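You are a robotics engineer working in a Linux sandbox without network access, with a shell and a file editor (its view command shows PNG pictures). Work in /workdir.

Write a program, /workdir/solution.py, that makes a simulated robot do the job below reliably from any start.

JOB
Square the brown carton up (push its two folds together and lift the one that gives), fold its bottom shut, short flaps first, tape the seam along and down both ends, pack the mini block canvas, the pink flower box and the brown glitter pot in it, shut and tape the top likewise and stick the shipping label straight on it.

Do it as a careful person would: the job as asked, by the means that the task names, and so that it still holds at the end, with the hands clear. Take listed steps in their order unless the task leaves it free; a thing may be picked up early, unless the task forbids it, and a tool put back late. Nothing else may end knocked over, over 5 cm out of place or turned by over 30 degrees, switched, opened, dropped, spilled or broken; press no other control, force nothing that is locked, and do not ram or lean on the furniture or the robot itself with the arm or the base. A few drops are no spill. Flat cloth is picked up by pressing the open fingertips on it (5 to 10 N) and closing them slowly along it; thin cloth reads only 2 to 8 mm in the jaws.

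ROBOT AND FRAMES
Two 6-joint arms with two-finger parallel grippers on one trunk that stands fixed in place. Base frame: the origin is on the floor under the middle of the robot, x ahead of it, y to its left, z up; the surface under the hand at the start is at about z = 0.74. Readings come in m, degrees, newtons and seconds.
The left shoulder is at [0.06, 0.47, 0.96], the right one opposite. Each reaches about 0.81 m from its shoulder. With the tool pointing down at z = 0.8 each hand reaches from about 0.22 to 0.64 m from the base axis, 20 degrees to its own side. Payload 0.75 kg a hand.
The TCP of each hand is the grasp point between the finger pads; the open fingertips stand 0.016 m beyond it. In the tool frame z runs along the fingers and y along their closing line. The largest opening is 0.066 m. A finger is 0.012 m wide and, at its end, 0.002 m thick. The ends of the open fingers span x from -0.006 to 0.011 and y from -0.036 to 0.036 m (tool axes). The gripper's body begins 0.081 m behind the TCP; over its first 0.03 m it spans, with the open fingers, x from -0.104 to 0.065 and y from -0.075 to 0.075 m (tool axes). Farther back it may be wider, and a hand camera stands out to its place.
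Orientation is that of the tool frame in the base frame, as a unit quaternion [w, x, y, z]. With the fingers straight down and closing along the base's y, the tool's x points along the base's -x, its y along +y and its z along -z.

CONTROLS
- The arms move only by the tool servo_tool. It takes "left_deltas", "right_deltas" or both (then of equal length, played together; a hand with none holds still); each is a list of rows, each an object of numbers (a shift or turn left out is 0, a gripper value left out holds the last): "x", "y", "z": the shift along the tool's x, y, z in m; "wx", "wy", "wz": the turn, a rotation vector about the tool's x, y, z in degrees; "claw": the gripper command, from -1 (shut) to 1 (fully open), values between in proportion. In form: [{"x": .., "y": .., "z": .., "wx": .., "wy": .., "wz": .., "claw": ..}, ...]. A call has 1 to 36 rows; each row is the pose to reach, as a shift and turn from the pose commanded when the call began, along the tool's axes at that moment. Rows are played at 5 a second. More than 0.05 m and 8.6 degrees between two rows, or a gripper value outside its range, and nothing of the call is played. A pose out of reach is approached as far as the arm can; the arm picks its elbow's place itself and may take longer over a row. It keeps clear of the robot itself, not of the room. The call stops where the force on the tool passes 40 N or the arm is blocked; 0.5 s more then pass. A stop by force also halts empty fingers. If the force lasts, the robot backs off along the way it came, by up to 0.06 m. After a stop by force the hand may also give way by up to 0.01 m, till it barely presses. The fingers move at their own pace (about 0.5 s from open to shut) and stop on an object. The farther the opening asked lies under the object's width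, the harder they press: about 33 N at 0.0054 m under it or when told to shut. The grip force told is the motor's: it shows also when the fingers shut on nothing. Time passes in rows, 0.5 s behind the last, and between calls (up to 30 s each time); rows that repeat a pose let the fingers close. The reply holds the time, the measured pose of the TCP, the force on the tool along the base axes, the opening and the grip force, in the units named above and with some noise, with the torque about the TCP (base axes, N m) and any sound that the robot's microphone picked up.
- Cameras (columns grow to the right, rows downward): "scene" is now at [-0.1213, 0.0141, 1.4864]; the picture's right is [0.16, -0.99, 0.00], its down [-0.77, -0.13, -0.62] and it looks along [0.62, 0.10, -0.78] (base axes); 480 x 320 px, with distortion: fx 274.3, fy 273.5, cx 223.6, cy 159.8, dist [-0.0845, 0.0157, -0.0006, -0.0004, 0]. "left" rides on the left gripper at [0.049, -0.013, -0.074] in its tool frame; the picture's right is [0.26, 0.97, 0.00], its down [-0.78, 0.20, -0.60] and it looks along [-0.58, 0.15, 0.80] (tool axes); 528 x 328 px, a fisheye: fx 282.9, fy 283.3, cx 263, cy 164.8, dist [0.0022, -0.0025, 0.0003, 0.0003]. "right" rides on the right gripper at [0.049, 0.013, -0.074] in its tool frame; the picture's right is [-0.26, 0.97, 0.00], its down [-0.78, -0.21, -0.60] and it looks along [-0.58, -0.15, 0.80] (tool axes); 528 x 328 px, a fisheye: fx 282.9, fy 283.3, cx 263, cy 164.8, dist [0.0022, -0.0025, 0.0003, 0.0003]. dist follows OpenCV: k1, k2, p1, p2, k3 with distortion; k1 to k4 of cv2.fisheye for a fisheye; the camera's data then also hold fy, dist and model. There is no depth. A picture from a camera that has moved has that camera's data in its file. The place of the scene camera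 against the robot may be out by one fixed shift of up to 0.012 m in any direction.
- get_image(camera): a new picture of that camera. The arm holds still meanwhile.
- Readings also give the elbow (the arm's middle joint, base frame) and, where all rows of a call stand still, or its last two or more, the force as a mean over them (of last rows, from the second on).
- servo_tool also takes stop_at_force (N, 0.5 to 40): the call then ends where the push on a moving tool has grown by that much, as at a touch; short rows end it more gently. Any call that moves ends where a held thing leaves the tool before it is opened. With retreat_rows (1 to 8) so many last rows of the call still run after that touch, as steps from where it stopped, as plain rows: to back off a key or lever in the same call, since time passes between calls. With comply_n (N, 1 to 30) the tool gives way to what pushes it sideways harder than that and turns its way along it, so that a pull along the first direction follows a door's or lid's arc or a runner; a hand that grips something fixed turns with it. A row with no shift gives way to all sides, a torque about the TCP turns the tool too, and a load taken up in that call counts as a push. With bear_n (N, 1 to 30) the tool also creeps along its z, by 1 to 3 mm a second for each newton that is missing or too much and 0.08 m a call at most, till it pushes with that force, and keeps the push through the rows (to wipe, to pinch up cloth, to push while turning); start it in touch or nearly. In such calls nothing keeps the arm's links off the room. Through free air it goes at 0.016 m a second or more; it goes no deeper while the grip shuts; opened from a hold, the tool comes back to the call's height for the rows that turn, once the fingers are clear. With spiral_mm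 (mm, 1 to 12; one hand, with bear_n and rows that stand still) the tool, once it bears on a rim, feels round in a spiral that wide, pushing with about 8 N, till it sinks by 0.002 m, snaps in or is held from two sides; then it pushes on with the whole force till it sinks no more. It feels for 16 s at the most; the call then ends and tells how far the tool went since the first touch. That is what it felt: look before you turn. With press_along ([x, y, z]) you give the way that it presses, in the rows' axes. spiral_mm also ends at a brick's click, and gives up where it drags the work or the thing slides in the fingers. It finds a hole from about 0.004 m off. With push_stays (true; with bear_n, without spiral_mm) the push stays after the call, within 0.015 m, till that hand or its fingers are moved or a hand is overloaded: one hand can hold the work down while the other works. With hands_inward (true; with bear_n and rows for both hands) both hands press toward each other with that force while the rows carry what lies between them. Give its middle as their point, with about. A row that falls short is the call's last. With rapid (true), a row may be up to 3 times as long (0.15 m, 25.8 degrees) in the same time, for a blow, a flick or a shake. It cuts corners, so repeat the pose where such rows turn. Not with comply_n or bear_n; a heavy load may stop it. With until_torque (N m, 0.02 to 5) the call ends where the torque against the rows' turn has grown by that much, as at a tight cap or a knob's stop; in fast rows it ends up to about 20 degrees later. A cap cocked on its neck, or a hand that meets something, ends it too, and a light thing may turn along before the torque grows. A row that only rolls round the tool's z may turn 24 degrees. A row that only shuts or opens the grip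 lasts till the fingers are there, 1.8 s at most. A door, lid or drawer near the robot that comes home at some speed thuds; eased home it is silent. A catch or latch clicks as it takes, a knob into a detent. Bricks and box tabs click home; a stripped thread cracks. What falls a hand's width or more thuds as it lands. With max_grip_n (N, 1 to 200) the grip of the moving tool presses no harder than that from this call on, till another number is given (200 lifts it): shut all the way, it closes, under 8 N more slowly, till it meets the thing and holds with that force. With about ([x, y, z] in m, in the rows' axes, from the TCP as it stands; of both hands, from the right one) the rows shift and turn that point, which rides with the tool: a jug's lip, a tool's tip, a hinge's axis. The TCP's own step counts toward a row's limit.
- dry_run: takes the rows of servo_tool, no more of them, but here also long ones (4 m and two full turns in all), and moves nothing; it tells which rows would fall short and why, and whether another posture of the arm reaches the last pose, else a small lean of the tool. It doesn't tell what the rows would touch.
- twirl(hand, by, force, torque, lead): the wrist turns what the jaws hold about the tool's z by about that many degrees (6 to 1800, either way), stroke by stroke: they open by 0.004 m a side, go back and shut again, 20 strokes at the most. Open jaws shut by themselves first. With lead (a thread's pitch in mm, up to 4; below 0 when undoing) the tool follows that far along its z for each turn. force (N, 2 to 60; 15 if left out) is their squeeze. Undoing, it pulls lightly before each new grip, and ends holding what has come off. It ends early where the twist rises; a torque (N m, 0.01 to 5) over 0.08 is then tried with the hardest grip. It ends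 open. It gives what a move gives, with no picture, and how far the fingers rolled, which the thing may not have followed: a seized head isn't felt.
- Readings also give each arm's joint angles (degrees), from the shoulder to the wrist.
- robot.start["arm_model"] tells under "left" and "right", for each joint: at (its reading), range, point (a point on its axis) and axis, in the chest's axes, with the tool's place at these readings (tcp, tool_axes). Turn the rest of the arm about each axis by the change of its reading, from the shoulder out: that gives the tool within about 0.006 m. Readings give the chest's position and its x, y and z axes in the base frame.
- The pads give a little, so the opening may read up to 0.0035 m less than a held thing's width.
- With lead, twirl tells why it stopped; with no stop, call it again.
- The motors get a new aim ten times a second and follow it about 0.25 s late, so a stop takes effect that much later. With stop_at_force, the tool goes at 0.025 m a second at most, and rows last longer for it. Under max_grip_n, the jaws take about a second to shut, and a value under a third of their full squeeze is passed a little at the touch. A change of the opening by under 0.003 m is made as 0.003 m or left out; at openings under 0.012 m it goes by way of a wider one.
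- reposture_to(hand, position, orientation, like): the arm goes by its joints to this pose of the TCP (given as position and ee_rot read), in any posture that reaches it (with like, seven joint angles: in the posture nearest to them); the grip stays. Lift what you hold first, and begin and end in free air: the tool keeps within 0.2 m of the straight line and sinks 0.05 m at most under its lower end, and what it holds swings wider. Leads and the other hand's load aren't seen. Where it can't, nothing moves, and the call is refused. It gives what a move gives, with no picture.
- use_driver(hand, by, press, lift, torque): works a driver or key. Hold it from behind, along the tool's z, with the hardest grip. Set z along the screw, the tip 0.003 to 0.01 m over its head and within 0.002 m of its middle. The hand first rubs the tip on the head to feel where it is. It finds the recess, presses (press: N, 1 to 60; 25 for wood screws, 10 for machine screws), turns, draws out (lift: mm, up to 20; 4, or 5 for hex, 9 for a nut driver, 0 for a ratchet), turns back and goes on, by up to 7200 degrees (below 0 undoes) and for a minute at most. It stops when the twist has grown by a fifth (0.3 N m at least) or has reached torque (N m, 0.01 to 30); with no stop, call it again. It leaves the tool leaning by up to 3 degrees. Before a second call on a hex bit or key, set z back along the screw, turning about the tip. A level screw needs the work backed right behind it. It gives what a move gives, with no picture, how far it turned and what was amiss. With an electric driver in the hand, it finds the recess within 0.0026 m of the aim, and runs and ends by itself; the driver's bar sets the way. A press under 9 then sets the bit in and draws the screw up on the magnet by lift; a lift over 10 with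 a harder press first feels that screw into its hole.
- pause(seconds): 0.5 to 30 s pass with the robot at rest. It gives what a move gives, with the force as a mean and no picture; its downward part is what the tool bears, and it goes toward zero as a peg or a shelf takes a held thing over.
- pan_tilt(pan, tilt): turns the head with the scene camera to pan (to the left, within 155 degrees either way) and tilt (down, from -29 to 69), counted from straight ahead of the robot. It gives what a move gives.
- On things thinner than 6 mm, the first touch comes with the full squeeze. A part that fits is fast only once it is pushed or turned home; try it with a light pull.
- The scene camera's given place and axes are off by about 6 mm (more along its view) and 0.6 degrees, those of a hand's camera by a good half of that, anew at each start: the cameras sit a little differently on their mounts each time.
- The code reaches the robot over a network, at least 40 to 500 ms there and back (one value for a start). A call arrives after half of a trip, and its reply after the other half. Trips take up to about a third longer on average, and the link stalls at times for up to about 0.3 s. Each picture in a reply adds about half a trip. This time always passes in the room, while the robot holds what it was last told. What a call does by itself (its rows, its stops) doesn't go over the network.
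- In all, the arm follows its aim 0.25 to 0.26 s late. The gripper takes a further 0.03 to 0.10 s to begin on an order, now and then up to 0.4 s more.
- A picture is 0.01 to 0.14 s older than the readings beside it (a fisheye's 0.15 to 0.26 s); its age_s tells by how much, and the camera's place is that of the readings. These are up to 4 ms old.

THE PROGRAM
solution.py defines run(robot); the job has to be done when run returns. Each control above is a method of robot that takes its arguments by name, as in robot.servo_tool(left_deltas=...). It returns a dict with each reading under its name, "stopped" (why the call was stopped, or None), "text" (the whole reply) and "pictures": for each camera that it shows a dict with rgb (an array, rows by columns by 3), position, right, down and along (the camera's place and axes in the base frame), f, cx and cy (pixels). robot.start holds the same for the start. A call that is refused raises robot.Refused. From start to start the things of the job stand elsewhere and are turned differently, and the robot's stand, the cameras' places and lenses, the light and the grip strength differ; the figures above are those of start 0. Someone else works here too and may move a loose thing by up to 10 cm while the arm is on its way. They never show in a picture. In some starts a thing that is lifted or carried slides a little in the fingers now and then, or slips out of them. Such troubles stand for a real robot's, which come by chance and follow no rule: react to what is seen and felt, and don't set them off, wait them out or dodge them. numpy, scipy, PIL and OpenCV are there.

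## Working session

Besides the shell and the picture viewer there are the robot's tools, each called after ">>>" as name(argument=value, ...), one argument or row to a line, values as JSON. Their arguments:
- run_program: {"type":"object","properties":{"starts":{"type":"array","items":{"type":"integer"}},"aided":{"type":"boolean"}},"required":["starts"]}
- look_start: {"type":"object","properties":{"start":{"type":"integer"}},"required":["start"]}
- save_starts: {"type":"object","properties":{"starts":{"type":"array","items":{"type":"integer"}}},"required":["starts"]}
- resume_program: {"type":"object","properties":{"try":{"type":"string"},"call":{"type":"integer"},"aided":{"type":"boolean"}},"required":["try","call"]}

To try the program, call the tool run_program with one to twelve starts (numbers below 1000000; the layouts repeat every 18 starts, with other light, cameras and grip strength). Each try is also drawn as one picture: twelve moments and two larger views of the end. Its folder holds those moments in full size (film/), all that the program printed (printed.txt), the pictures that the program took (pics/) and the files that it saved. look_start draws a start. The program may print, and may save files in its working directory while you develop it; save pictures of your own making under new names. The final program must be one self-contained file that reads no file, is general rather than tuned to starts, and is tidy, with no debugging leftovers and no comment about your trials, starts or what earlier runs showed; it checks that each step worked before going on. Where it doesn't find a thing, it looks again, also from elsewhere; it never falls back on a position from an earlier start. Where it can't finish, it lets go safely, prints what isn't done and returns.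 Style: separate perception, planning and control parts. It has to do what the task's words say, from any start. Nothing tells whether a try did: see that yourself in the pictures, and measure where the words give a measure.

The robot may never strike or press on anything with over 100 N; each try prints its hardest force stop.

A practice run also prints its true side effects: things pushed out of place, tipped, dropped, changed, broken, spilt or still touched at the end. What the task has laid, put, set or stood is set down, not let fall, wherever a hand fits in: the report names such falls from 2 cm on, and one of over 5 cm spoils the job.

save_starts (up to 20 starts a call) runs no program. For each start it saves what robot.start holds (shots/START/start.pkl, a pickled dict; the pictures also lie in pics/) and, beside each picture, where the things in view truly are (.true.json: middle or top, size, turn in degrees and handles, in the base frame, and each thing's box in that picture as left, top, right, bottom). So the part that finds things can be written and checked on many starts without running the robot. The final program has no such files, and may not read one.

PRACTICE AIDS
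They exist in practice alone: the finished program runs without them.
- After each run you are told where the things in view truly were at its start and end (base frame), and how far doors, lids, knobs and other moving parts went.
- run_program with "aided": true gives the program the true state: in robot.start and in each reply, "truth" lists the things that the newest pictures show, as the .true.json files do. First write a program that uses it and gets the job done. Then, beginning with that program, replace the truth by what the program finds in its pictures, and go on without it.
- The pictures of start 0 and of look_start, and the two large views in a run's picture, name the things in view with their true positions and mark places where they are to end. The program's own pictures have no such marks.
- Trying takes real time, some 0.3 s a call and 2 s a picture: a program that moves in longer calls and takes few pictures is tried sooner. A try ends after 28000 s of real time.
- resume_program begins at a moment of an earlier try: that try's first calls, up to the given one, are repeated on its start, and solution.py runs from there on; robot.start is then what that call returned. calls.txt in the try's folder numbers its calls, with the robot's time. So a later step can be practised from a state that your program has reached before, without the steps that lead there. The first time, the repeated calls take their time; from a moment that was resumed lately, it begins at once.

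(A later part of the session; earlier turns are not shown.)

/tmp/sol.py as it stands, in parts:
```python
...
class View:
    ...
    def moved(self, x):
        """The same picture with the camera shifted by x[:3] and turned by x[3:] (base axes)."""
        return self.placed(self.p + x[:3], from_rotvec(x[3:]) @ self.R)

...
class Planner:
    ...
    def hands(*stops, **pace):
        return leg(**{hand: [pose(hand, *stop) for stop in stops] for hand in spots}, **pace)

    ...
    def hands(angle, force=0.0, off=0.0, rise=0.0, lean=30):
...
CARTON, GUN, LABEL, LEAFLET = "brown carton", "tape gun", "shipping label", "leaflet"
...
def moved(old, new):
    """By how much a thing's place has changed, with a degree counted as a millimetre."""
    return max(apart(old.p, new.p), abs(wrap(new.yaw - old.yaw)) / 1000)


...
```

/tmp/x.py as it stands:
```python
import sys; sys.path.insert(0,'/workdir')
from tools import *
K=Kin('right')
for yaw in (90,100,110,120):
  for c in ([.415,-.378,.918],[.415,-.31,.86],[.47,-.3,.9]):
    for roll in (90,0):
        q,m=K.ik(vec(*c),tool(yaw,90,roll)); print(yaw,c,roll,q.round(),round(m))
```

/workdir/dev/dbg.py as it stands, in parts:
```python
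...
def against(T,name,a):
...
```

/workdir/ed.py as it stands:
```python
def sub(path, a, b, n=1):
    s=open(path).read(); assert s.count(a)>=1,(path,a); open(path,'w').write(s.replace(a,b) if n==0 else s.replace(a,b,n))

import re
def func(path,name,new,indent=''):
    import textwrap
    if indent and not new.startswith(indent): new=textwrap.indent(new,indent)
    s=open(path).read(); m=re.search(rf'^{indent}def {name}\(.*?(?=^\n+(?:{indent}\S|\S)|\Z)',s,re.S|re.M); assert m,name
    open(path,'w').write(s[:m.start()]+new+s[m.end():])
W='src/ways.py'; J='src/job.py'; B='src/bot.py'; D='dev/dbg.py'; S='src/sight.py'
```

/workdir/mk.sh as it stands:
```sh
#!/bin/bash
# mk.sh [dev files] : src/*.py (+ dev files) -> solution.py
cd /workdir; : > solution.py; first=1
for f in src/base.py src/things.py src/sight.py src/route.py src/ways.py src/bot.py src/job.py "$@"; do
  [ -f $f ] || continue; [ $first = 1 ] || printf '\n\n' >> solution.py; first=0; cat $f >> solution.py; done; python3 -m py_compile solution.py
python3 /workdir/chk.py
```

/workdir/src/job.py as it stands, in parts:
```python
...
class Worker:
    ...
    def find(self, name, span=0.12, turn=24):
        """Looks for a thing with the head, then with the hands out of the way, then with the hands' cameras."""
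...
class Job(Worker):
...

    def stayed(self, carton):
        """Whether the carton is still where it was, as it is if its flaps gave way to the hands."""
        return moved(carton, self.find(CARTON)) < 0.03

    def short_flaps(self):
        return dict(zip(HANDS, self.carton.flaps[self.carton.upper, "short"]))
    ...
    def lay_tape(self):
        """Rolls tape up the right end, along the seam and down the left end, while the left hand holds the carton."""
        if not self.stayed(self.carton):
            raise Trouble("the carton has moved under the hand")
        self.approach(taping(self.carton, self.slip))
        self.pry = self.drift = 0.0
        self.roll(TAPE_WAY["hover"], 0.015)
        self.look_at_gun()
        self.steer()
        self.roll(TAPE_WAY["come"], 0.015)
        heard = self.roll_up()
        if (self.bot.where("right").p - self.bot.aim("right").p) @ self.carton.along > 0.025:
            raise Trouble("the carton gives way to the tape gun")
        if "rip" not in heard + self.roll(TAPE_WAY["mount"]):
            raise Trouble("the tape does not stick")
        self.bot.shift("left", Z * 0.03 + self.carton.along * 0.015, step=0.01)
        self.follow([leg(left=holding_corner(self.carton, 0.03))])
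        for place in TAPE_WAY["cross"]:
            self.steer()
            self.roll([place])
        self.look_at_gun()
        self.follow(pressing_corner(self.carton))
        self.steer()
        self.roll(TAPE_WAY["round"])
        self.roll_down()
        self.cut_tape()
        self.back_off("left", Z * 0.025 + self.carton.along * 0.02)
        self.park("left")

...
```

```bash
cd /workdir && python3 - <<'E'
from ed import *
sub(J,'''    def stayed(self, carton):
        """Whether the carton is still where it was, as it is if its flaps gave way to the hands."""
        return moved(carton, self.find(CARTON)) < 0.03

''','')
sub(J,'''        if not self.stayed(self.carton):
''','''        if moved(self.carton, self.find(CARTON)) > 0.03:
''')
E
./mk.sh dev/dbg.py dev/x.py; cat dev/x.py; cat dev/dbg.py | head -150
```

```text
TRIES=4
def run(robot):
    j=start(robot); j.do(*ALL)
import pickle, builtins, time, traceback, base64, zlib
np.set_printoptions(precision=3, suppress=True, linewidth=220)
_LOG = open("log.txt", "w")
def log(*a):
    builtins.print(*a, file=_LOG, flush=True)
class Parts:
    def __init__(self): self.k = 0; self.f = open("rec.00", "wb")
    def write(self, b): self.f.write(b)
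    def flush(self):
        self.f.flush()
        if self.f.tell() > 35e6: self.k += 1; self.f.close(); self.f = open(f"rec.{self.k:02d}", "wb")
class Rec:
    """wraps the robot, records all replies"""
    def __init__(self, robot):
        self.r = robot; self.start = robot.start; self.Refused = robot.Refused
        self.f = Parts(); self.n = 0; self.T = {t['name']: t for t in robot.start.get('truth') or []}; self.last={}
        pickle.dump(("start", {}, robot.start), self.f)
    def __getattr__(self, name):
        fn = getattr(self.r, name)
        def call(**k):
            out = fn(**k); self.n += 1
            if name=='get_image': self.last={t['name']: t for t in out.get('truth') or []}
            self.T.update({t['name']: t for t in out.get('truth') or []})
            o = dict(out)
            if name != 'get_image': o.pop('pictures', None)
            pickle.dump((name, {a: v for a, v in k.items() if 'deltas' not in a}, o), self.f); self.f.flush()
            if out.get('stopped') or 'out of reach' in out['text']: log('   !! call', self.n, 'STOP', (out.get('stopped') or 'short')[:110])
            return out
        return call
    def note(self, *a):
        pickle.dump(("note", {}, a), self.f); self.f.flush()
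def st(b, tag="", hands=HANDS):
    s = f"   [{tag}] t={b.now['time']:.0f} n={b.robot.n}"
    for h in hands:
        p, R = b.where(h)[:2]; a = b.aim(h)
        s += f" | {h[0]} {p} e{np.round((p-a[0])*1000)} r{angle_between(R,a[1]):.1f} F{np.round(b.now[h+'_ft_force'])} g{b.gap(h)}"
    log(s, b.heard)
LOCAL={'':(0,-.08175,0),' back wall':(0,.08175,0),' left wall':(.11175,0,0),' right wall':(-.11175,0,0)}
PIV={}
for e,u in (('bottom',-1),('top',1)):
    PIV.update({f' front {e} flap':(0,-.08175,u*.0555),f' back {e} flap':(0,.08175,u*.0555),f' left {e} flap':(.11175,0,u*.052),f' right {e} flap':(-.11175,0,u*.052)})
def truebox(T):
    A,B=[],[]; s=''
    for n,t in sorted(T.items()):
        k=n.replace('brown carton','')
        if k in LOCAL: A.append(LOCAL[k]); B.append(t['centre'])
        if k in PIV and 'pivot' in t: A.append(PIV[k]); B.append(t['pivot'])
        if 'now' in t and abs(t['now'])>6: s+=f" {''.join(w[0] if w!='bottom' else 'B' for w in k.split())}={t['now']:.0f}"
    if len(A)<3: return None,None,s
    A,B=np.array(A),np.array(B)
    M=Rotation.align_vectors(B-B.mean(0),A-A.mean(0))[0].as_matrix()
    return B.mean(0)-M@A.mean(0),M,s
def against(T,name,a):
    t=T.get({GUN:'red tape gun',LEAFLET:'carton leaflet'}.get(name,name)); s=''
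    if isinstance(a,Carton):
        c,M,s=truebox(T)
        if c is None: return s
        yaw=bearing(M[:,0]); s=f' tilt{angle_between(rot(Z,wrap(a.yaw-yaw))@M,a.axes):.0f}'+s
    elif not t: return ''
    elif isinstance(a,Flat): c,yaw=np.array(t['centre'])+.08*heading(t['yaw']),t['yaw']+180; c[2]=TABLE
    else:
        c,yaw=np.array(t['centre']),t['yaw']+(0 if name==GUN else 90)
        if name in ITEMS: c[2]=t['foot_top_z'][0]
        if name==LEAFLET: c=at_height(c-heading(yaw)*.0965,TABLE)
    return f" err{np.round((a.p-c)*1000)} {0 if getattr(a,'round',0) else wrap(a.yaw-yaw,180):.0f}"+s
_locate=locate
def locate(shot,thing,*a,**k):
    out=_locate(shot,thing,*a,**k); locate.last=(thing,out,shot.view.fisheye); return out
_best_hug=best_hug
def best_hug(pl,c,up,site):
    t0=time.time(); v,a=_best_hug(pl,c,up,site); log('   hug',up,f'suit{suitability(pl,a[0],site):.1f}',round(v,2),a[0].p[:2],round(a[0].yaw),a[1:],f'{time.time()-t0:.0f}s'); return v,a
_taped=taped
def taped(*a):
    v=_taped(*a); log('   tape',np.round(v*100).astype(int)); return v
_area=area_inside
def area_inside(sh,c,col):
    log('   inside',{k:round(_area(sh,c,k)*1e4) for k in('teal','pink','orange')}); return _area(sh,c,col)
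_off=off_seam
def off_seam(*a):
    off_seam.last=_off(*a); return off_seam.last
class Dev(Job):
    loud=False; probe=False
    def spot(self,name,shot,*a,**k):
        out=super().spot(name,shot,*a,**k); old,(t,sc),fe=locate.last; self.bot.robot.note('spot',name,type(old).__name__,tuple(old),tuple(t),sc)
        log(f"   see n={self.bot.robot.n} {name[-6:]}{'*' if fe else ''} {t.p[:2]} {t.yaw:.0f} s{sc:.2f}"+against(self.bot.robot.last,name,t)+('' if out else ' MISS'))
        return out
    def true_held(self):
        P=self.bot.where('right'); g=self.bot.robot.last.get('red tape gun')
        if not g: return None
        c=P.R.T@(g['centre']-P.p); d=P.R.T@(np.array(g['centre'])-g['handles'][0])
        return Gun(c,tool(0,math.degrees(math.atan2(d[2],-d[0]))).T)
    def look_at_gun(self,*a):
        ok=super().look_at_gun(); a=self.true_held()
        if a: self.bot.robot.note('held',tuple(a),tuple(self.bot.where('right'))[:2])
        log('   gun slip',np.round(self.slip*(1000,1,1)),round(self.drift*1000),a and f"true lean {math.degrees(math.atan2(a.R[2,0],-a.R[0,0]))-35:.0f} {np.round((a.R.T@a.p+Gun.GRIP)*1000)}"); return ok
    def sure(self,*a):
        v=super().sure(*a); log(f'   sure {v:.2f}',truebox(self.bot.robot.last)[2]); return v
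    def recognise(self,*c):
        super().recognise(*c); t=self.carton; log(f"   recognised n={self.bot.robot.n} {getattr(t,'up','flat')} {t.p[:2]} {t.yaw:.0f} a{getattr(t,'angle',0):.0f}"+against(self.bot.robot.last,CARTON,t))
    def recover(self):
        import sys; e=sys.exc_info()[1]; isinstance(e,Trouble) or log(traceback.format_exc()); log(f'TROUBLE n={self.bot.robot.n} t={self.bot.now["time"]:.0f}',e); print('trouble:',str(e)[:60]); super().recover(); log(f'   recovered n={self.bot.robot.n}')
    def roll(self,places,*a):
        h=super().roll(places,*a); P=self.bot.where('right'); c=self.carton; r=P.p+P.R@Gun.held(*self.slip,self.pry).at(Gun.ROLLER)-c.at(0,0,LID); e=places[-1]
        log('   roll',np.round(e,3),'->',np.round(vec(r@c.along,r@np.cross(c.along,Z),r[2])*1000),np.round(self.bot.now['right_ft_force']),f"g{self.bot.gap('right')*1e4-218:.0f}p{self.pry:.0f}"*int(e[0]>.12),h.replace('heard: ',' '))
        if self.bot.robot.T:
            if e[1:4]==(-.018,77,6) or (len(e)>3 and e[3]==-5 and (len(places)>1 or e[1]==-.052)) or 'snap' in h: tp(self)
        self.e=e
        return h
    def steer(self):
        d=self.drift; super().steer(); self.bot.robot.note('seam',self.e,tuple(self.carton),self.slip,self.drift,self.pry)
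        log(f"   roll steer -> [n{off_seam.last*1e3:.0f} d{self.drift*1e3:.0f}] []")
        if self.bot.robot.T: tp(self)
    def feel_table(self,h,p):
        v=super().feel_table(h,p); log('   lift',h,round(v*1000,1)); return v
    def follow(self,plan,**k):
        for i,l in enumerate(plan):
            super().follow([l],**k)
            if self.loud: st(self.bot,f'leg{i}',list(l.ways))
    def choose(self,options,make,ignore=()):
        options=list(options)
        t0=time.time(); v,a=self.planner.best(options,make,ignore); log('   choose',round(v,2),[x.p[:2].tolist()+[round(x.yaw)] if hasattr(x,'yaw') else x for x in a],f'{time.time()-t0:.0f}s')
        return super().choose([(0,*a)],make,ignore)
    def make_room(self):
        if BLOB and getattr(self,'roomy',0): return
        super().make_room(); self.roomy=1; self.save('open')
    def peek(self,tag='',cam='scene'):
        self.bot.picture(cam); c,M,s=truebox(self.bot.robot.last); log('   peek',tag,c,s)
    def save(self,tag):
        d={k:v for k,v in vars(self).items() if k not in('bot','planner') and not callable(v)}
        def enc(v): return {k:enc(x) for k,x in v.items()} if isinstance(v,dict) else [enc(x) for x in v] if isinstance(v,list) else ('@',type(v).__name__,tuple(v)) if hasattr(v,'_fields') else v
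        pickle.dump(dict(n=self.bot.robot.n+BASE,vars=enc(d),obst=list(self.planner.things),arms={h:np.r_[a.offset,a.shoulder-Arm(h).shoulder,a.mount] for h,a in self.bot.arms.items()}),open(f'state_{tag}.pkl','wb'))
    def restore(self,blob):
        S=pickle.loads(zlib.decompress(base64.b64decode(blob)))
        def dec(v): return {k:dec(x) for k,x in v.items()} if isinstance(v,dict) else [dec(x) for x in v] if isinstance(v,list) else globals()[v[1]](*v[2]) if isinstance(v,tuple) and v and isinstance(v[0],str) and v[0]=='@' else v
        vars(self).update(dec(S['vars'])); self.bot.arms.update({h:Arm(h,e) for h,e in S['arms'].items()})
        for n,t in self.things.items():
            if n in S['obst']: self.note(n,t)
    def do(self,*names):
        for n in names:
            n,*arg=n.split(':'); tag=n+''.join('_'+a.split()[-1] for a in arg); tag+='2'*(tag in self.save.__func__.__dict__); self.save.__func__.__dict__[tag]=1
            self.save(tag); log(f"== {tag} t={self.bot.now['time']:.0f} n={self.bot.robot.n}")
            try: self.attempt(getattr(self,n),*arg)
            except Trouble as e: log('GAVE UP',e); print('GAVE UP',n); return
            except Exception: log(traceback.format_exc()); print('CRASH',n); return
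        self.save('end'); log(f"== end t={self.bot.now['time']:.0f} n={self.bot.robot.n}")
BASE=0; BLOB=None
def start(robot):
    j=Dev(Rec(robot))
    if BLOB: j.restore(BLOB)
    return j
```

```bash
cd /workdir && cat src/sight.py
```

```text
# ======================================================================================
# Perception
# ======================================================================================

def ramp(values, low, high):
    return np.clip((values - low) / (high - low), 0, 1)


def sample(image, uv, outside=None):
    border = dict(borderMode=cv2.BORDER_REPLICATE) if outside is None else dict(borderValue=outside)
    return cv2.remap(image, uv[..., 0].astype(np.float32), uv[..., 1].astype(np.float32), cv2.INTER_LINEAR, **border)


def filled(likeness, reach):
    """A likeness with the dents and holes of its patches filled, as far as they lie near the patches."""
    mask = (likeness > 0.5).astype(np.uint8)
    near = cv2.dilate(mask, np.ones((reach, reach), np.uint8))
    for contour in cv2.findContours(mask, cv2.RETR_EXTERNAL, cv2.CHAIN_APPROX_SIMPLE)[0]:
        cv2.fillConvexPoly(mask, cv2.convexHull(contour), 1)
    return np.maximum(likeness, cv2.erode(mask, np.ones((3, 3), np.uint8)) * near)


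def level_grid(centre, half, cell):
    """Points of a level square; rows run along x and columns along y."""
    steps = np.arange(-round(half / cell), round(half / cell) + 1) * cell
    return centre + steps[:, None, None] * X + steps[None, :, None] * Y


def table_colour(views):
    """The colour that a camera gives to the grey table."""
    ground = level_grid(vec(0.48, -0.17, TABLE), 0.36, 0.005)[36:-36]
    logs = np.log(np.vstack([sample(v.rgb, v.project(ground), 0).reshape(-1, 3) for v in views]) + 1.0)
    logs = logs[(logs.min(1) > np.percentile(logs[logs > 0], 90) - 1.2) & (logs.max(1) < math.log(245))]
    warmth = logs[:, 0] - logs[:, 2]
    counts, edges = np.histogram(warmth, 40, (-0.8, 1.2))
    counts = np.convolve(counts, [1, 2, 1], "same")
    peaks = [k for k in range(1, 39) if counts[k] >= max(counts[k - 1], counts[k + 1], 0.3 * counts.max())]
    return np.exp(np.median(logs[np.abs(warmth - edges[peaks[0]] - 0.025) < 0.1], axis=0))


class Shot:
    """A picture freed of its colour cast, and how far each pixel looks like one thing or another."""

    GREY = 140.0

    def __init__(self, view, table, arms=()):
        """arms: points of the robot that may hide things, and how thick it is there."""
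        self.view = view
        self.rgb = cv2.GaussianBlur(view.rgb.astype(np.float32), (0, 0), 0.6) * (self.GREY / table).astype(np.float32)
        logs = np.log(self.rgb + 6)
        self.clipped = ramp(view.rgb.astype(np.float32), 240, 252)
        self.light = logs.mean(2) - math.log(self.GREY + 6)
        self.light += self.clipped.min(2) * np.maximum(0.4 - self.light, 0)
        self.warmth = logs[..., 0] - logs[..., 2]
        self.redness = logs[..., 0] - logs[..., 1]
        black = (self.rgb.max(2) < 78) & (np.abs(self.warmth) < 0.38) & (np.abs(self.redness) < 0.22)
        size = 9 if view.fisheye else 3
        black = cv2.morphologyEx(black.astype(np.uint8), cv2.MORPH_OPEN, np.ones((size, size), np.uint8))
        self.known = 1 - cv2.dilate(black, np.ones((3, 3), np.uint8)).astype(np.float32)
        self.behind_arms = np.zeros_like(black)
        for points, thick in arms:
            depths = (points - view.p) @ view.R[:, 2]
            for uv, radius in zip(view.project(points), view.f[0] * (thick + 0.02) / np.maximum(depths, 0.1)):
                cv2.circle(self.behind_arms, np.clip(uv, -1e4, 1e4).round().astype(int).tolist(), round(radius), 1, -1)

    def like(self, colour):
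        """How far each pixel has a colour, from 0 to 1."""
        light, warmth, redness = self.light, self.warmth, self.redness
        if colour == "card":
            return ramp(warmth, 0.25, 0.45) * ramp(redness, 0.6, 0.45)
        if colour == "teal":
            teal, flower = ramp(warmth, -0.08, -0.22) * ramp(redness, -0.05, -0.2), ramp(redness - 0.6 * warmth, 0.02, 0.08)
            return np.maximum(filled(teal, 61 if self.view.fisheye else 21), 0.5 * flower)
        if colour == "pink":
            pink = ramp(redness - 0.4 * warmth, 0.01, 0.05) * ramp(warmth, 0.55, 0.4) * ramp(warmth, -0.05, 0.03)
            return np.maximum(pink, ramp(light, 0.2, 0.35) * (1.0 if self.view.fisheye else 0.5))
        if colour == "orange":
            reddish = np.maximum(ramp(redness - 0.35 * warmth, 0.04, 0.1), self.clipped[..., 0] * ramp(redness, 0.22, 0.27))
            return reddish * ramp(warmth, 0.45, 0.65) * ramp(redness, 0.7, 0.55)
        if colour == "red":
            return ramp(redness - 0.5 * warmth, 0.1, 0.3) * ramp(redness, 0.3, 0.5)
        if colour == "board":
            return cv2.morphologyEx(ramp(light, 0.15, 0.3), cv2.MORPH_CLOSE, np.ones((21, 21), np.uint8))
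        return ramp(light, -0.5, 0.3) if self.view.fisheye else ramp(light, 0.1, 0.35)

    def masked(self, colour):
        """The same shot with nothing taken as seen round the arms, except for a colour; and deep shadows as seen."""
        shot = copy.copy(self)
        if colour in ("card", "teal") and self.behind_arms.any():
            shot.known = np.maximum(self.known, 1 - cv2.dilate(self.behind_arms, np.ones((15, 15), np.uint8)))
        shot.known = shot.known * np.maximum(1 - self.behind_arms, self.like(colour) > 0.5)
        return shot

    def lit(self):
        """The same shot with no colour in its dark parts, such as the wooden floor under the table."""
        shot = copy.copy(self)
        shot.warmth = self.warmth * ramp(self.light, -1.0, -0.6)
        return shot

    def without(self, things):
        """The same shot with nothing taken as seen where these things are."""
        shot = copy.copy(self)
        hidden = silhouette(self.view, [solid for thing in things for solid in thing.solids()])
        shot.known = self.known * (1 - cv2.dilate(hidden, np.ones((5, 5), np.uint8)))
        return shot

    def unmasked(self):
        """The same shot with its black parts, mostly the robot's own, taken as seen."""
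        shot = copy.copy(self)
        shot.known = np.ones_like(self.known)
        return shot


def hulls(view, solids):
    """For each convex solid the indices, among all their vertices, of its outline as the camera sees it."""
    c = (np.vstack(solids) - view.p) @ view.R
    flat = (c[:, :2] / np.maximum(c[:, 2:], 0.01)).astype(np.float32)
    starts = np.cumsum([0] + [len(solid) for solid in solids])
    return [a + cv2.convexHull(flat[a:b], returnPoints=False)[:, 0] for a, b in zip(starts, starts[1:])], flat


def outline(view, solids):
    """Samples of the joint outline of convex solids, as weights of their vertices; and the same a little farther on."""
    rings, flat = hulls(view, solids)
    first, second = np.concatenate(rings), np.concatenate([np.roll(ring, -1) for ring in rings])
    uv = view.project(np.vstack(solids))
    counts = np.clip(np.round(np.linalg.norm(uv[second] - uv[first], axis=1) / (8 if view.fisheye else 3)), 0, 60).astype(int)
    counts[(counts == 0) & (np.arange(len(counts)) % 2 == 0)] = 1
    edge = np.repeat(np.arange(len(counts)), counts)
    t = np.concatenate([(np.arange(n) + 0.5) / n for n in counts if n])
    mix = np.eye(len(flat))[first[edge]] * (1 - t[:, None]) + np.eye(len(flat))[second[edge]] * t[:, None]
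    step = (np.eye(len(flat))[second[edge]] - np.eye(len(flat))[first[edge]]) * 0.01
    c = (mix @ np.vstack(solids) - view.p) @ view.R
    beyond = c[:, :2] / np.maximum(c[:, 2:], 0.01) + unit(flat[second] - flat[first])[edge][:, ::-1] * (1, -1) * 3 / view.f[0]
    free = c[:, 2] > 0.03
    for ring in rings:
        side, to = flat[np.roll(ring, -1)] - flat[ring], beyond[:, None] - flat[ring]
        free &= (side[:, 0] * to[..., 1] - side[:, 1] * to[..., 0]).min(1) < 0
    return mix[free], (mix + step)[free]


def profiles(view, points, ahead, reach):
    """Pixels of points on an edge, the edge's outward normals, and offsets along these with their pixels."""
    uv = view.project(points)
    normal = unit(view.project(ahead) - uv)[:, ::-1] * (1, -1)
    offsets = np.arange(-reach - 3, reach + 3.01, 0.5)
    return uv, normal, offsets, uv[:, None] + normal[:, None] * offsets[:, None]


def peak_of(scores, offsets):
    """Where each row of scores is highest, between its samples."""
    k = np.clip(scores.argmax(1), 1, scores.shape[1] - 2)
    a, b, c = (scores[np.arange(len(k)), k + d] for d in (-1, 0, 1))
    return offsets[k] + np.clip((c - a) / (4 * np.maximum(2 * b - a - c, 1e-6)), -0.5, 0.5)


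def along_edge(image, grid, normal):
    tangent = normal[:, None, ::-1] * (-1, 1)
    return sum(sample(image, grid + tangent * k) for k in (-1.5, 0, 1.5)) / 3


def watch_outline(shot, likeness, model, place=None):
    """An observer of the outline of the solids model(x), as seen from the view place(x)."""
    place = place or (lambda x: shot.view)

    def observe(x, reach):
        view, solids = place(x), model(x)
        mix, ahead = outline(view, solids)
        if not len(mix):
            return lambda x: np.zeros(0)
        uv, normal, offsets, grid = profiles(view, mix @ np.vstack(solids), ahead @ np.vstack(solids), reach)
        box = np.ones((1, 6), np.float32) / 6
        like = cv2.filter2D(along_edge(likeness, grid, normal), -1, box, anchor=(0, 0))
        clear = cv2.erode(sample(shot.known, grid, 0), np.ones((1, 11), np.uint8))[:, 6:-6] > 0.5
        score = (like[:, :-12] - like[:, 7:-5]) * clear * (1 - 0.4 * (offsets[6:-6] / reach) ** 2)
        rough = offsets[6:-6][score.argmax(1)]
        colours = along_edge(shot.rgb, grid, normal)
        change = np.linalg.norm(colours[:, 2:] - colours[:, :-2], axis=2)
        found = peak_of(change * ramp(np.abs(offsets[1:-1] - rough[:, None]), 3.0, 1.5), offsets[1:-1])
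        ok = score.max(1) > 0.3
        target, normal, mix = (uv + normal * found[:, None])[ok], normal[ok], mix[ok]
        return lambda x: ((place(x).project(mix @ np.vstack(model(x))) - target) * normal).sum(1)
    return observe


def watch_creases(shot, model, place):
    """An observer of the thin dark lines model(x) on card."""
    t = np.linspace(0.05, 0.95, 18)[:, None, None]

    def points(x, more=0.0):
        lines = model(x)
        return (lines[:, 0] + (lines[:, 1] - lines[:, 0]) * (t + more)).reshape(-1, 3)

    def observe(x, reach):
        uv, normal, offsets, grid = profiles(place(x), points(x), points(x, 0.01), reach + 1)
        light, card = along_edge(shot.light, grid, normal), sample(shot.like("card") * shot.known, grid, 0)
        even = (np.minimum(card[:, 16:], card[:, :-16]) > 0.8) & (np.abs(light[:, 16:] - light[:, :-16]) < 0.12)
        score = ((light[:, 16:] + light[:, :-16]) / 2 - light[:, 8:-8]) * even
        ok = (score.max(1) > 0.03) & (reach < 20)
        target = uv + normal * peak_of(score, offsets[8:-8])[:, None]
        return lambda x: ((place(x).project(points(x)) - target) * normal).sum(1)[ok]
    return observe


def adjust(observers, spread, reaches):
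    """The parameters, about zero with this spread, that suit the observers best; and the errors left, in pixels."""
    spread = np.asarray(spread, float)
    x = np.zeros(len(spread))
    for reach in reaches:
        measures = [observe(x, reach) for observe in observers]

        def errors(x):
            return np.concatenate([measure(x) for measure in measures])

        r = errors(x)
        J = np.column_stack([(errors(x + dx) - r) / 1e-3 for dx in np.diag(spread) * 1e-3])
        step, scale = np.zeros(len(x)), max(0.6, reach / 5)
        for _ in range(8):
            w = 1 / (scale ** 2 + (r + J @ step) ** 2) / 8
            step = -np.linalg.solve(J.T @ (J * w[:, None]) + np.eye(len(x)), J.T @ (w * r) + x / spread)
        x = x + step * spread
    return x, np.abs(errors(x))


def search(shot, thing, span, turns, ring=0.016):
    """The thing, shifted by up to span and turned by one of turns, where it fits best; and how well, at most 1."""
    view, best = shot.view, (thing, -1.0)
    centre = np.vstack(thing.solids()).mean(0)
    cell = 0.004 if span > 0.05 or thing.colour == "card" else 0.002

    def cast(solid):
        return view.p + (solid - view.p) * ((centre[2] - view.p[2]) / np.minimum(solid[:, 2:] - view.p[2], -0.02))

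    shadows = [[cast(solid) - centre for solid in thing.nudged((0, 0, turn)).solids()] for turn in turns]
    n = math.ceil((min(0.6, max(np.abs(solid).max() for solids in shadows for solid in solids)) + ring) / cell)
    m = round(span / cell)
    signed = sample((2 * shot.like(thing.colour) - 1) * shot.known, view.project(level_grid(centre, (n + m) * cell, cell)), 0)
    kernel = cv2.getStructuringElement(cv2.MORPH_ELLIPSE, (2 * round(ring / cell) + 1,) * 2)
    for turn, solids in zip(turns, shadows):
        mask = np.zeros((2 * n + 1, 2 * n + 1), np.uint8)
        for solid in solids:
            cv2.fillConvexPoly(mask, cv2.convexHull(np.round((solid[:, 1::-1] / cell + n) * 16).astype(np.int32)), 1, shift=4)
        around = cv2.dilate(mask, kernel) - mask
        template = (0.6 * mask / mask.sum() - 0.4 * around / max(1, around.sum())).astype(np.float32)
        _, score, _, (j, i) = cv2.minMaxLoc(cv2.matchTemplate(signed.astype(np.float32), template, cv2.TM_CCORR))
        if score > best[1]:
            best = thing.nudged(((i - m) * cell, (j - m) * cell, turn)), score
    return best


def locate(shot, thing, span, turn):
    """The thing as a shot shows it, within span and turn of where it was thought to be; and how well it fits."""
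    shot = shot.unmasked() if isinstance(thing, Label) else shot.masked(thing.colour)
    if isinstance(thing, Flat):
        shot = shot.lit()
    if isinstance(thing, Item) and thing.round:
        turn = 0
    expected = thing
    if span > 0.04:
        thing, _ = search(shot, thing, span, np.linspace(-turn, turn, 2 * math.ceil(turn / 8) + 1))
        span, turn = 0.02, min(turn, 8)
    thing, score = search(shot, thing, span, np.linspace(-turn, turn, 2 * math.ceil(turn / 3) + 1))
    if thing.colour == "card" and favours(shot, thing, expected) < 0.1:
        thing = expected
    observer = watch_outline(shot, shot.like(thing.colour), lambda x: thing.nudged(x).solids())
    spread = (0.01, 0.01, 4, 8) if isinstance(thing, Carton) and thing.limp else (0.01, 0.01, 4)
    x, _ = adjust([observer], spread, (8, 5, 3) if shot.view.fisheye else (4, 3, 2))
    return thing.nudged(x), score


def silhouette(view, solids):
    mask = np.zeros(view.rgb.shape[:2], np.int16)
    for solid in solids:
        cv2.fillConvexPoly(mask, cv2.convexHull(np.round(view.project(solid) * 16).astype(np.int32)), 1, shift=4)
    return mask


def favours(shot, thing, rival):
    """How far a shot shows a thing rather than its rival, from -1 to 1, judged by where the two differ."""
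    weights = (silhouette(shot.view, thing.solids()) - silhouette(shot.view, rival.solids())) * shot.known
    return (weights * (2 * shot.like(thing.colour) - 1)).sum() / (np.abs(weights).sum() + 20)


def short_flap_angle(shot, carton, side):
    """How far an upper short flap is folded in, by where its edge stands out against the far long flap; 0 if nowhere."""
    angles, radii = np.arange(15, 130, 3.0), np.linspace(0.04, 0.072, 9)
    reach = np.array([Z * cos(angle) - carton.along * side * sin(angle) for angle in angles])
    corner = carton.at(side * (END - BOARD / 2), FLANK - 2 * BOARD, SHORT_HINGE)
    light = np.median(sample(shot.light, shot.view.project(corner + reach[:, None] * radii[:, None])), axis=1)
    rise = np.exp(light[6:] - light.max()) - np.exp(light[:-6] - light.max())
    return angles[3:-3][rise.argmax()] if rise.max() > 0.08 else 0.0


def gun_slip(shot, hand, slip):
    """How the gun has slipped in a hand with this pose: arguments for Gun.held, which were slip before."""
    def gun(slip, shift=ZERO):
        return Gun.held(*slip).placed(hand.p + shift, hand.R)

    for rival in itertools.product(np.arange(0, 0.045, 0.008), (0, 10, 20, 30), [slip[2]]):
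        if favours(shot, gun(rival), gun(slip)) > 0.35:
            slip = vec(*rival)
    observer = watch_outline(shot, shot.like("red"), lambda x: gun(slip + x[:3], x[3:]).solids())
    return slip + adjust([observer], (0.01, 1.5, 3, 0.002, 0.002, 0.002), (6, 4, 3, 2))[0][:3]


def seated(shot, hand):
    """Whether the picture of a hand with this pose shows the gun's handle deep enough between its fingers."""
    tail = np.array(list(itertools.product(np.linspace(-0.095, -0.085, 5), np.linspace(-0.029, -0.024, 5), [0.004])))
    uv = shot.view.project(Gun.held().placed(hand.p, hand.R).at(tail))
    return np.median(sample(shot.redness - 0.5 * shot.warmth, uv[None])) > 0.08


def sharpest_edge(shot, line, direction, offsets, sign):
    """At which of the offsets from a line of points the picture gets lighter (sign 1) or changes at all (0) most sharply."""
    colours = np.log(sample(shot.rgb, shot.view.project(line[:, None] + np.outer(offsets, direction)), 0) + 20)
    change = colours[:, 4:] - colours[:, :-4]
    change = change.mean(2) if sign else np.linalg.norm(change, axis=2) + 2 * np.abs(change[..., 0] - change[..., 2])
    first = (change > np.minimum(0.25, 0.6 * change.max(1))[:, None]).argmax(1)
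    near = np.abs(np.arange(change.shape[1]) - first[:, None] - 2) < 4
    return np.median(offsets[2:-2][(change * near).argmax(1)])


def off_seam(shot, carton, gun):
    """How far beyond the seam the gun's roller is, by the picture of the hand that holds it.

    Between the fingers that shows the near rim of the tape roll, and the near edge of the lid or of the left end.
    """
    across, roller = np.cross(carton.along, Z), gun.at(Gun.ROLLER) - carton.p
    if roller[2] > LID:
        edge = [carton.at(min(roller @ carton.along, END - 0.02) + by, -FLANK, LID) for by in np.linspace(-0.015, 0.015, 9)]
    else:
        edge = [carton.at(END, -FLANK, LID - z) for z in np.linspace(0.003, 0.022, 9)]
    rim = gun.at(np.linspace((0.036, -0.036, 0.025), (0.036, -0.016, 0.025), 9))
    return (roller @ across + sharpest_edge(shot, np.array(edge), -across, np.arange(-0.03, 0.035, 0.001), 0)
            - 1.6 * sharpest_edge(shot, rim, gun.R[:, 2], np.arange(-0.007, 0.02, 0.0006), 1))


def taped(shot, points, across):
    """For each of the points on the carton, whether it is more orange than the card on both sides of it."""
    def warmth(offsets):
        return np.median(sample(shot.warmth, shot.view.project(points[:, None] + np.outer(offsets, across))), axis=1)

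    side = np.linspace(0.042, 0.06, 5)
    return warmth(np.linspace(-0.012, 0.012, 7)) - (warmth(side) + warmth(-side)) / 2


def area_inside(shot, carton, colour):
    """How much of a level just above the open carton's floor shows a colour, in square metres."""
    cell = 0.002
    grid = np.array([[carton.at(s, n, 0.035 - LID) for n in np.arange(-0.075, 0.075, cell)] for s in np.arange(-0.1, 0.1, cell)])
    return sample(shot.like(colour) * shot.known, shot.view.project(grid), 0).sum() * cell ** 2


def watch_fingers(shots, place):
    """An observer of the open fingertips, which are the one thing that is dark in all of a hand's shots."""
    finger = np.array([(x, y, 0.016) for x in (0.0084, -0.0013) for y in (0.033, 0.035)]
                      + [(x, y, -0.012) for x, wide in ((0.0144, 0.0455), (-0.0112, 0.0475)) for y in (0.0356, wide)])
    view = copy.copy(shots[0].view)
    view.rgb = np.sort([shot.view.rgb for shot in shots], axis=0)[-2]
    shot = Shot(view, np.full(3, Shot.GREY)).unmasked()
    return watch_outline(shot, ramp(shot.light, -0.4, -0.8), lambda x: [finger, finger * (1, -1, 1)], place)


def calibrate(flat, scene, shots):
    """Finds how the arms' joints and the cameras are off, from pictures of the flat carton.

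    Returns the arms as they truly are, the error of the scene camera, and the share of the edges that fit.
    """
    def watch(shot, place):
        return [watch_outline(shot, shot.like("card"), lambda x: flat.nudged(x).solids(), place),
                watch_creases(shot, lambda x: flat.nudged(x).creases(), place)]

    def arm(hand, x):
        return Arm(hand, x[9:24] if hand == "left" else x[24:])

    def placing(method, hand):
        return lambda x: method(arm(hand, x))

    observers = watch(scene.lit(), lambda x: scene.view.moved(x[3:9]))
    spread = [0.02, 0.02, 2] + [0.008] * 3 + [0.012] * 3
    for hand in HANDS:
        observers += [watch_fingers(shots[hand], placing(shots[hand][0].view.in_hand, hand))] * 3
        for shot in shots[hand]:
            observers += watch(shot, placing(shot.view.on_arm, hand))
        spread += [1.5] * 3 + [4] * 3 + [0.003] * 6 + [0.006] * 3
    x, errors = adjust(observers, spread, (45, 36, 28, 20, 14, 9, 6, 4, 3, 3, 2))
    return {hand: arm(hand, x) for hand in HANDS}, x[3:9], np.mean(errors < 1)
```

```bash
cd /workdir && python3 - <<'E'
from ed import *
sub(D,'''+against(self.bot.robot.last,CARTON,t))
    def recover''','''+against(self.bot.robot.last,CARTON,t)); return t
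    def recover''')
E
./mk.sh dev/dbg.py dev/x.py; sed -n '150,200p' dev/dbg.py; tail -5 dev/dbg.py | cut -c1-200; grep -n "def tp" -A12 dev/dbg.py | cut -c1-220
```

```text
    return j
ALL=['look_round','square','turn_up:bottom','fold_short_flaps','fold_long_flaps','tape','turn_up:top']+['pack:'+n for n in ITEMS]+['fold_short_flaps','fold_long_flaps','tape','take_label','stick_label']
def tp(j,tag=''):
    j.bot.picture('scene'); T=j.bot.robot.T; c,M,s=truebox(j.bot.robot.last); g=T['red tape gun']; P=j.bot.where('right')
    G=Gun.held(*j.slip,j.pry).placed(P.p,P.R); d=np.array(g['centre'])-g['handles'][0]; d0=G.R@vec(.087,.0184,0)
    R=rot(unit(np.cross(d0,d)),math.degrees(math.acos(min(1,unit(d0)@unit(d)))))@G.R
    r=np.array(g['centre'])+R@Gun.ROLLER-c; a=M[:,0]
    j.bot.robot.note('tp',c,M,r)
    log('   TP',tag,'box',np.round(c*1000),f'yaw{bearing(a):.1f} up{np.round(M[:2,2]*57)} roller',np.round(vec(r@a,r@np.cross(a,Z),r[2]-LID)*1000),f'tilt{math.degrees(math.asin(-R[2,0])):.0f} |d|{np.linalg.norm(d)*1000:.0f}',' '.join(w for w in s.split() if 'tf' in w),j.bot.listen())
def sq(j,tag=''):
    j.bot.picture('scene'); T=j.bot.robot.last; w=T.get('brown carton back wall'); r=T.get('brown carton'); o=''
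    for h in HANDS:
        o+=f" | {h[0]} e{np.round((j.bot.where(h).p-j.bot.aim(h).p)*1000)}"
    log('  SQ',tag,'a',w and round(180-w['now']),r and np.round(np.array(r['centre'])*1000),r and r['yaw'],o)
def slow(j,plan,every=2,tag=''):
    for k,l in enumerate(plan):
        n=max(map(len,l.ways.values()))
        for i in range(0,n,every):
            Job.follow(j,[Leg({h:P[i:i+every] for h,P in l.ways.items()},dict(l.pace,hold=0))],despite=SPRINGING); j.bot.picture('scene'); c,M,s=truebox(j.bot.robot.last)
            log(f'  {tag}{k}.{i}',None if c is None else f'{np.round(c*1000)} y{bearing(M[:,0]):.0f} up{np.round(M[:2,2]*57)}',s,*[f"|{h[0]} e{np.round((j.bot.where(h).p-j.bot.aim(h).p)*1000)}" for h in l.ways])
    for k,l in enumerate(plan):
        n=max(map(len,l.ways.values()))
        for i in range(0,n,every):
            Job.follow(j,[Leg({h:P[i:i+every] for h,P in l.ways.items()},dict(l.pace,hold=0))],despite=SPRINGING); j.bot.picture('scene'); c,M,s=truebox(j.bot.robot.last)
            log(f'  {tag}{k}.{i}',None if c is None else f'{np.round(c*1000)} y{bearing(M[:,0]):.0f} up{np.round(M[:2,2]*57)}',s,*[f"|{h[0]} e{np.round((j.bot.where(h).p-j.bot.aim(h).p)*1000)}" for h 
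152:def tp(j,tag=''):
153-    j.bot.picture('scene'); T=j.bot.robot.T; c,M,s=truebox(j.bot.robot.last); g=T['red tape gun']; P=j.bot.where('right')
154-    G=Gun.held(*j.slip,j.pry).placed(P.p,P.R); d=np.array(g['centre'])-g['handles'][0]; d0=G.R@vec(.087,.0184,0)
155-    R=rot(unit(np.cross(d0,d)),math.degrees(math.acos(min(1,unit(d0)@unit(d)))))@G.R
156-    r=np.array(g['centre'])+R@Gun.ROLLER-c; a=M[:,0]
157-    j.bot.robot.note('tp',c,M,r)
158-    log('   TP',tag,'box',np.round(c*1000),f'yaw{bearing(a):.1f} up{np.round(M[:2,2]*57)} roller',np.round(vec(r@a,r@np.cross(a,Z),r[2]-LID)*1000),f'tilt{math.degrees(math.asin(-R[2,0])):.0f} |d|{np.linalg.norm(d)*10
159-def sq(j,tag=''):
160-    j.bot.picture('scene'); T=j.bot.robot.last; w=T.get('brown carton back wall'); r=T.get('brown carton'); o=''
161-    for h in HANDS:
162-        o+=f" | {h[0]} e{np.round((j.bot.where(h).p-j.bot.aim(h).p)*1000)}"
163-    log('  SQ',tag,'a',w and round(180-w['now']),r and np.round(np.array(r['centre'])*1000),r and r['yaw'],o)
164-def slow(j,plan,every=2,tag=''):
```

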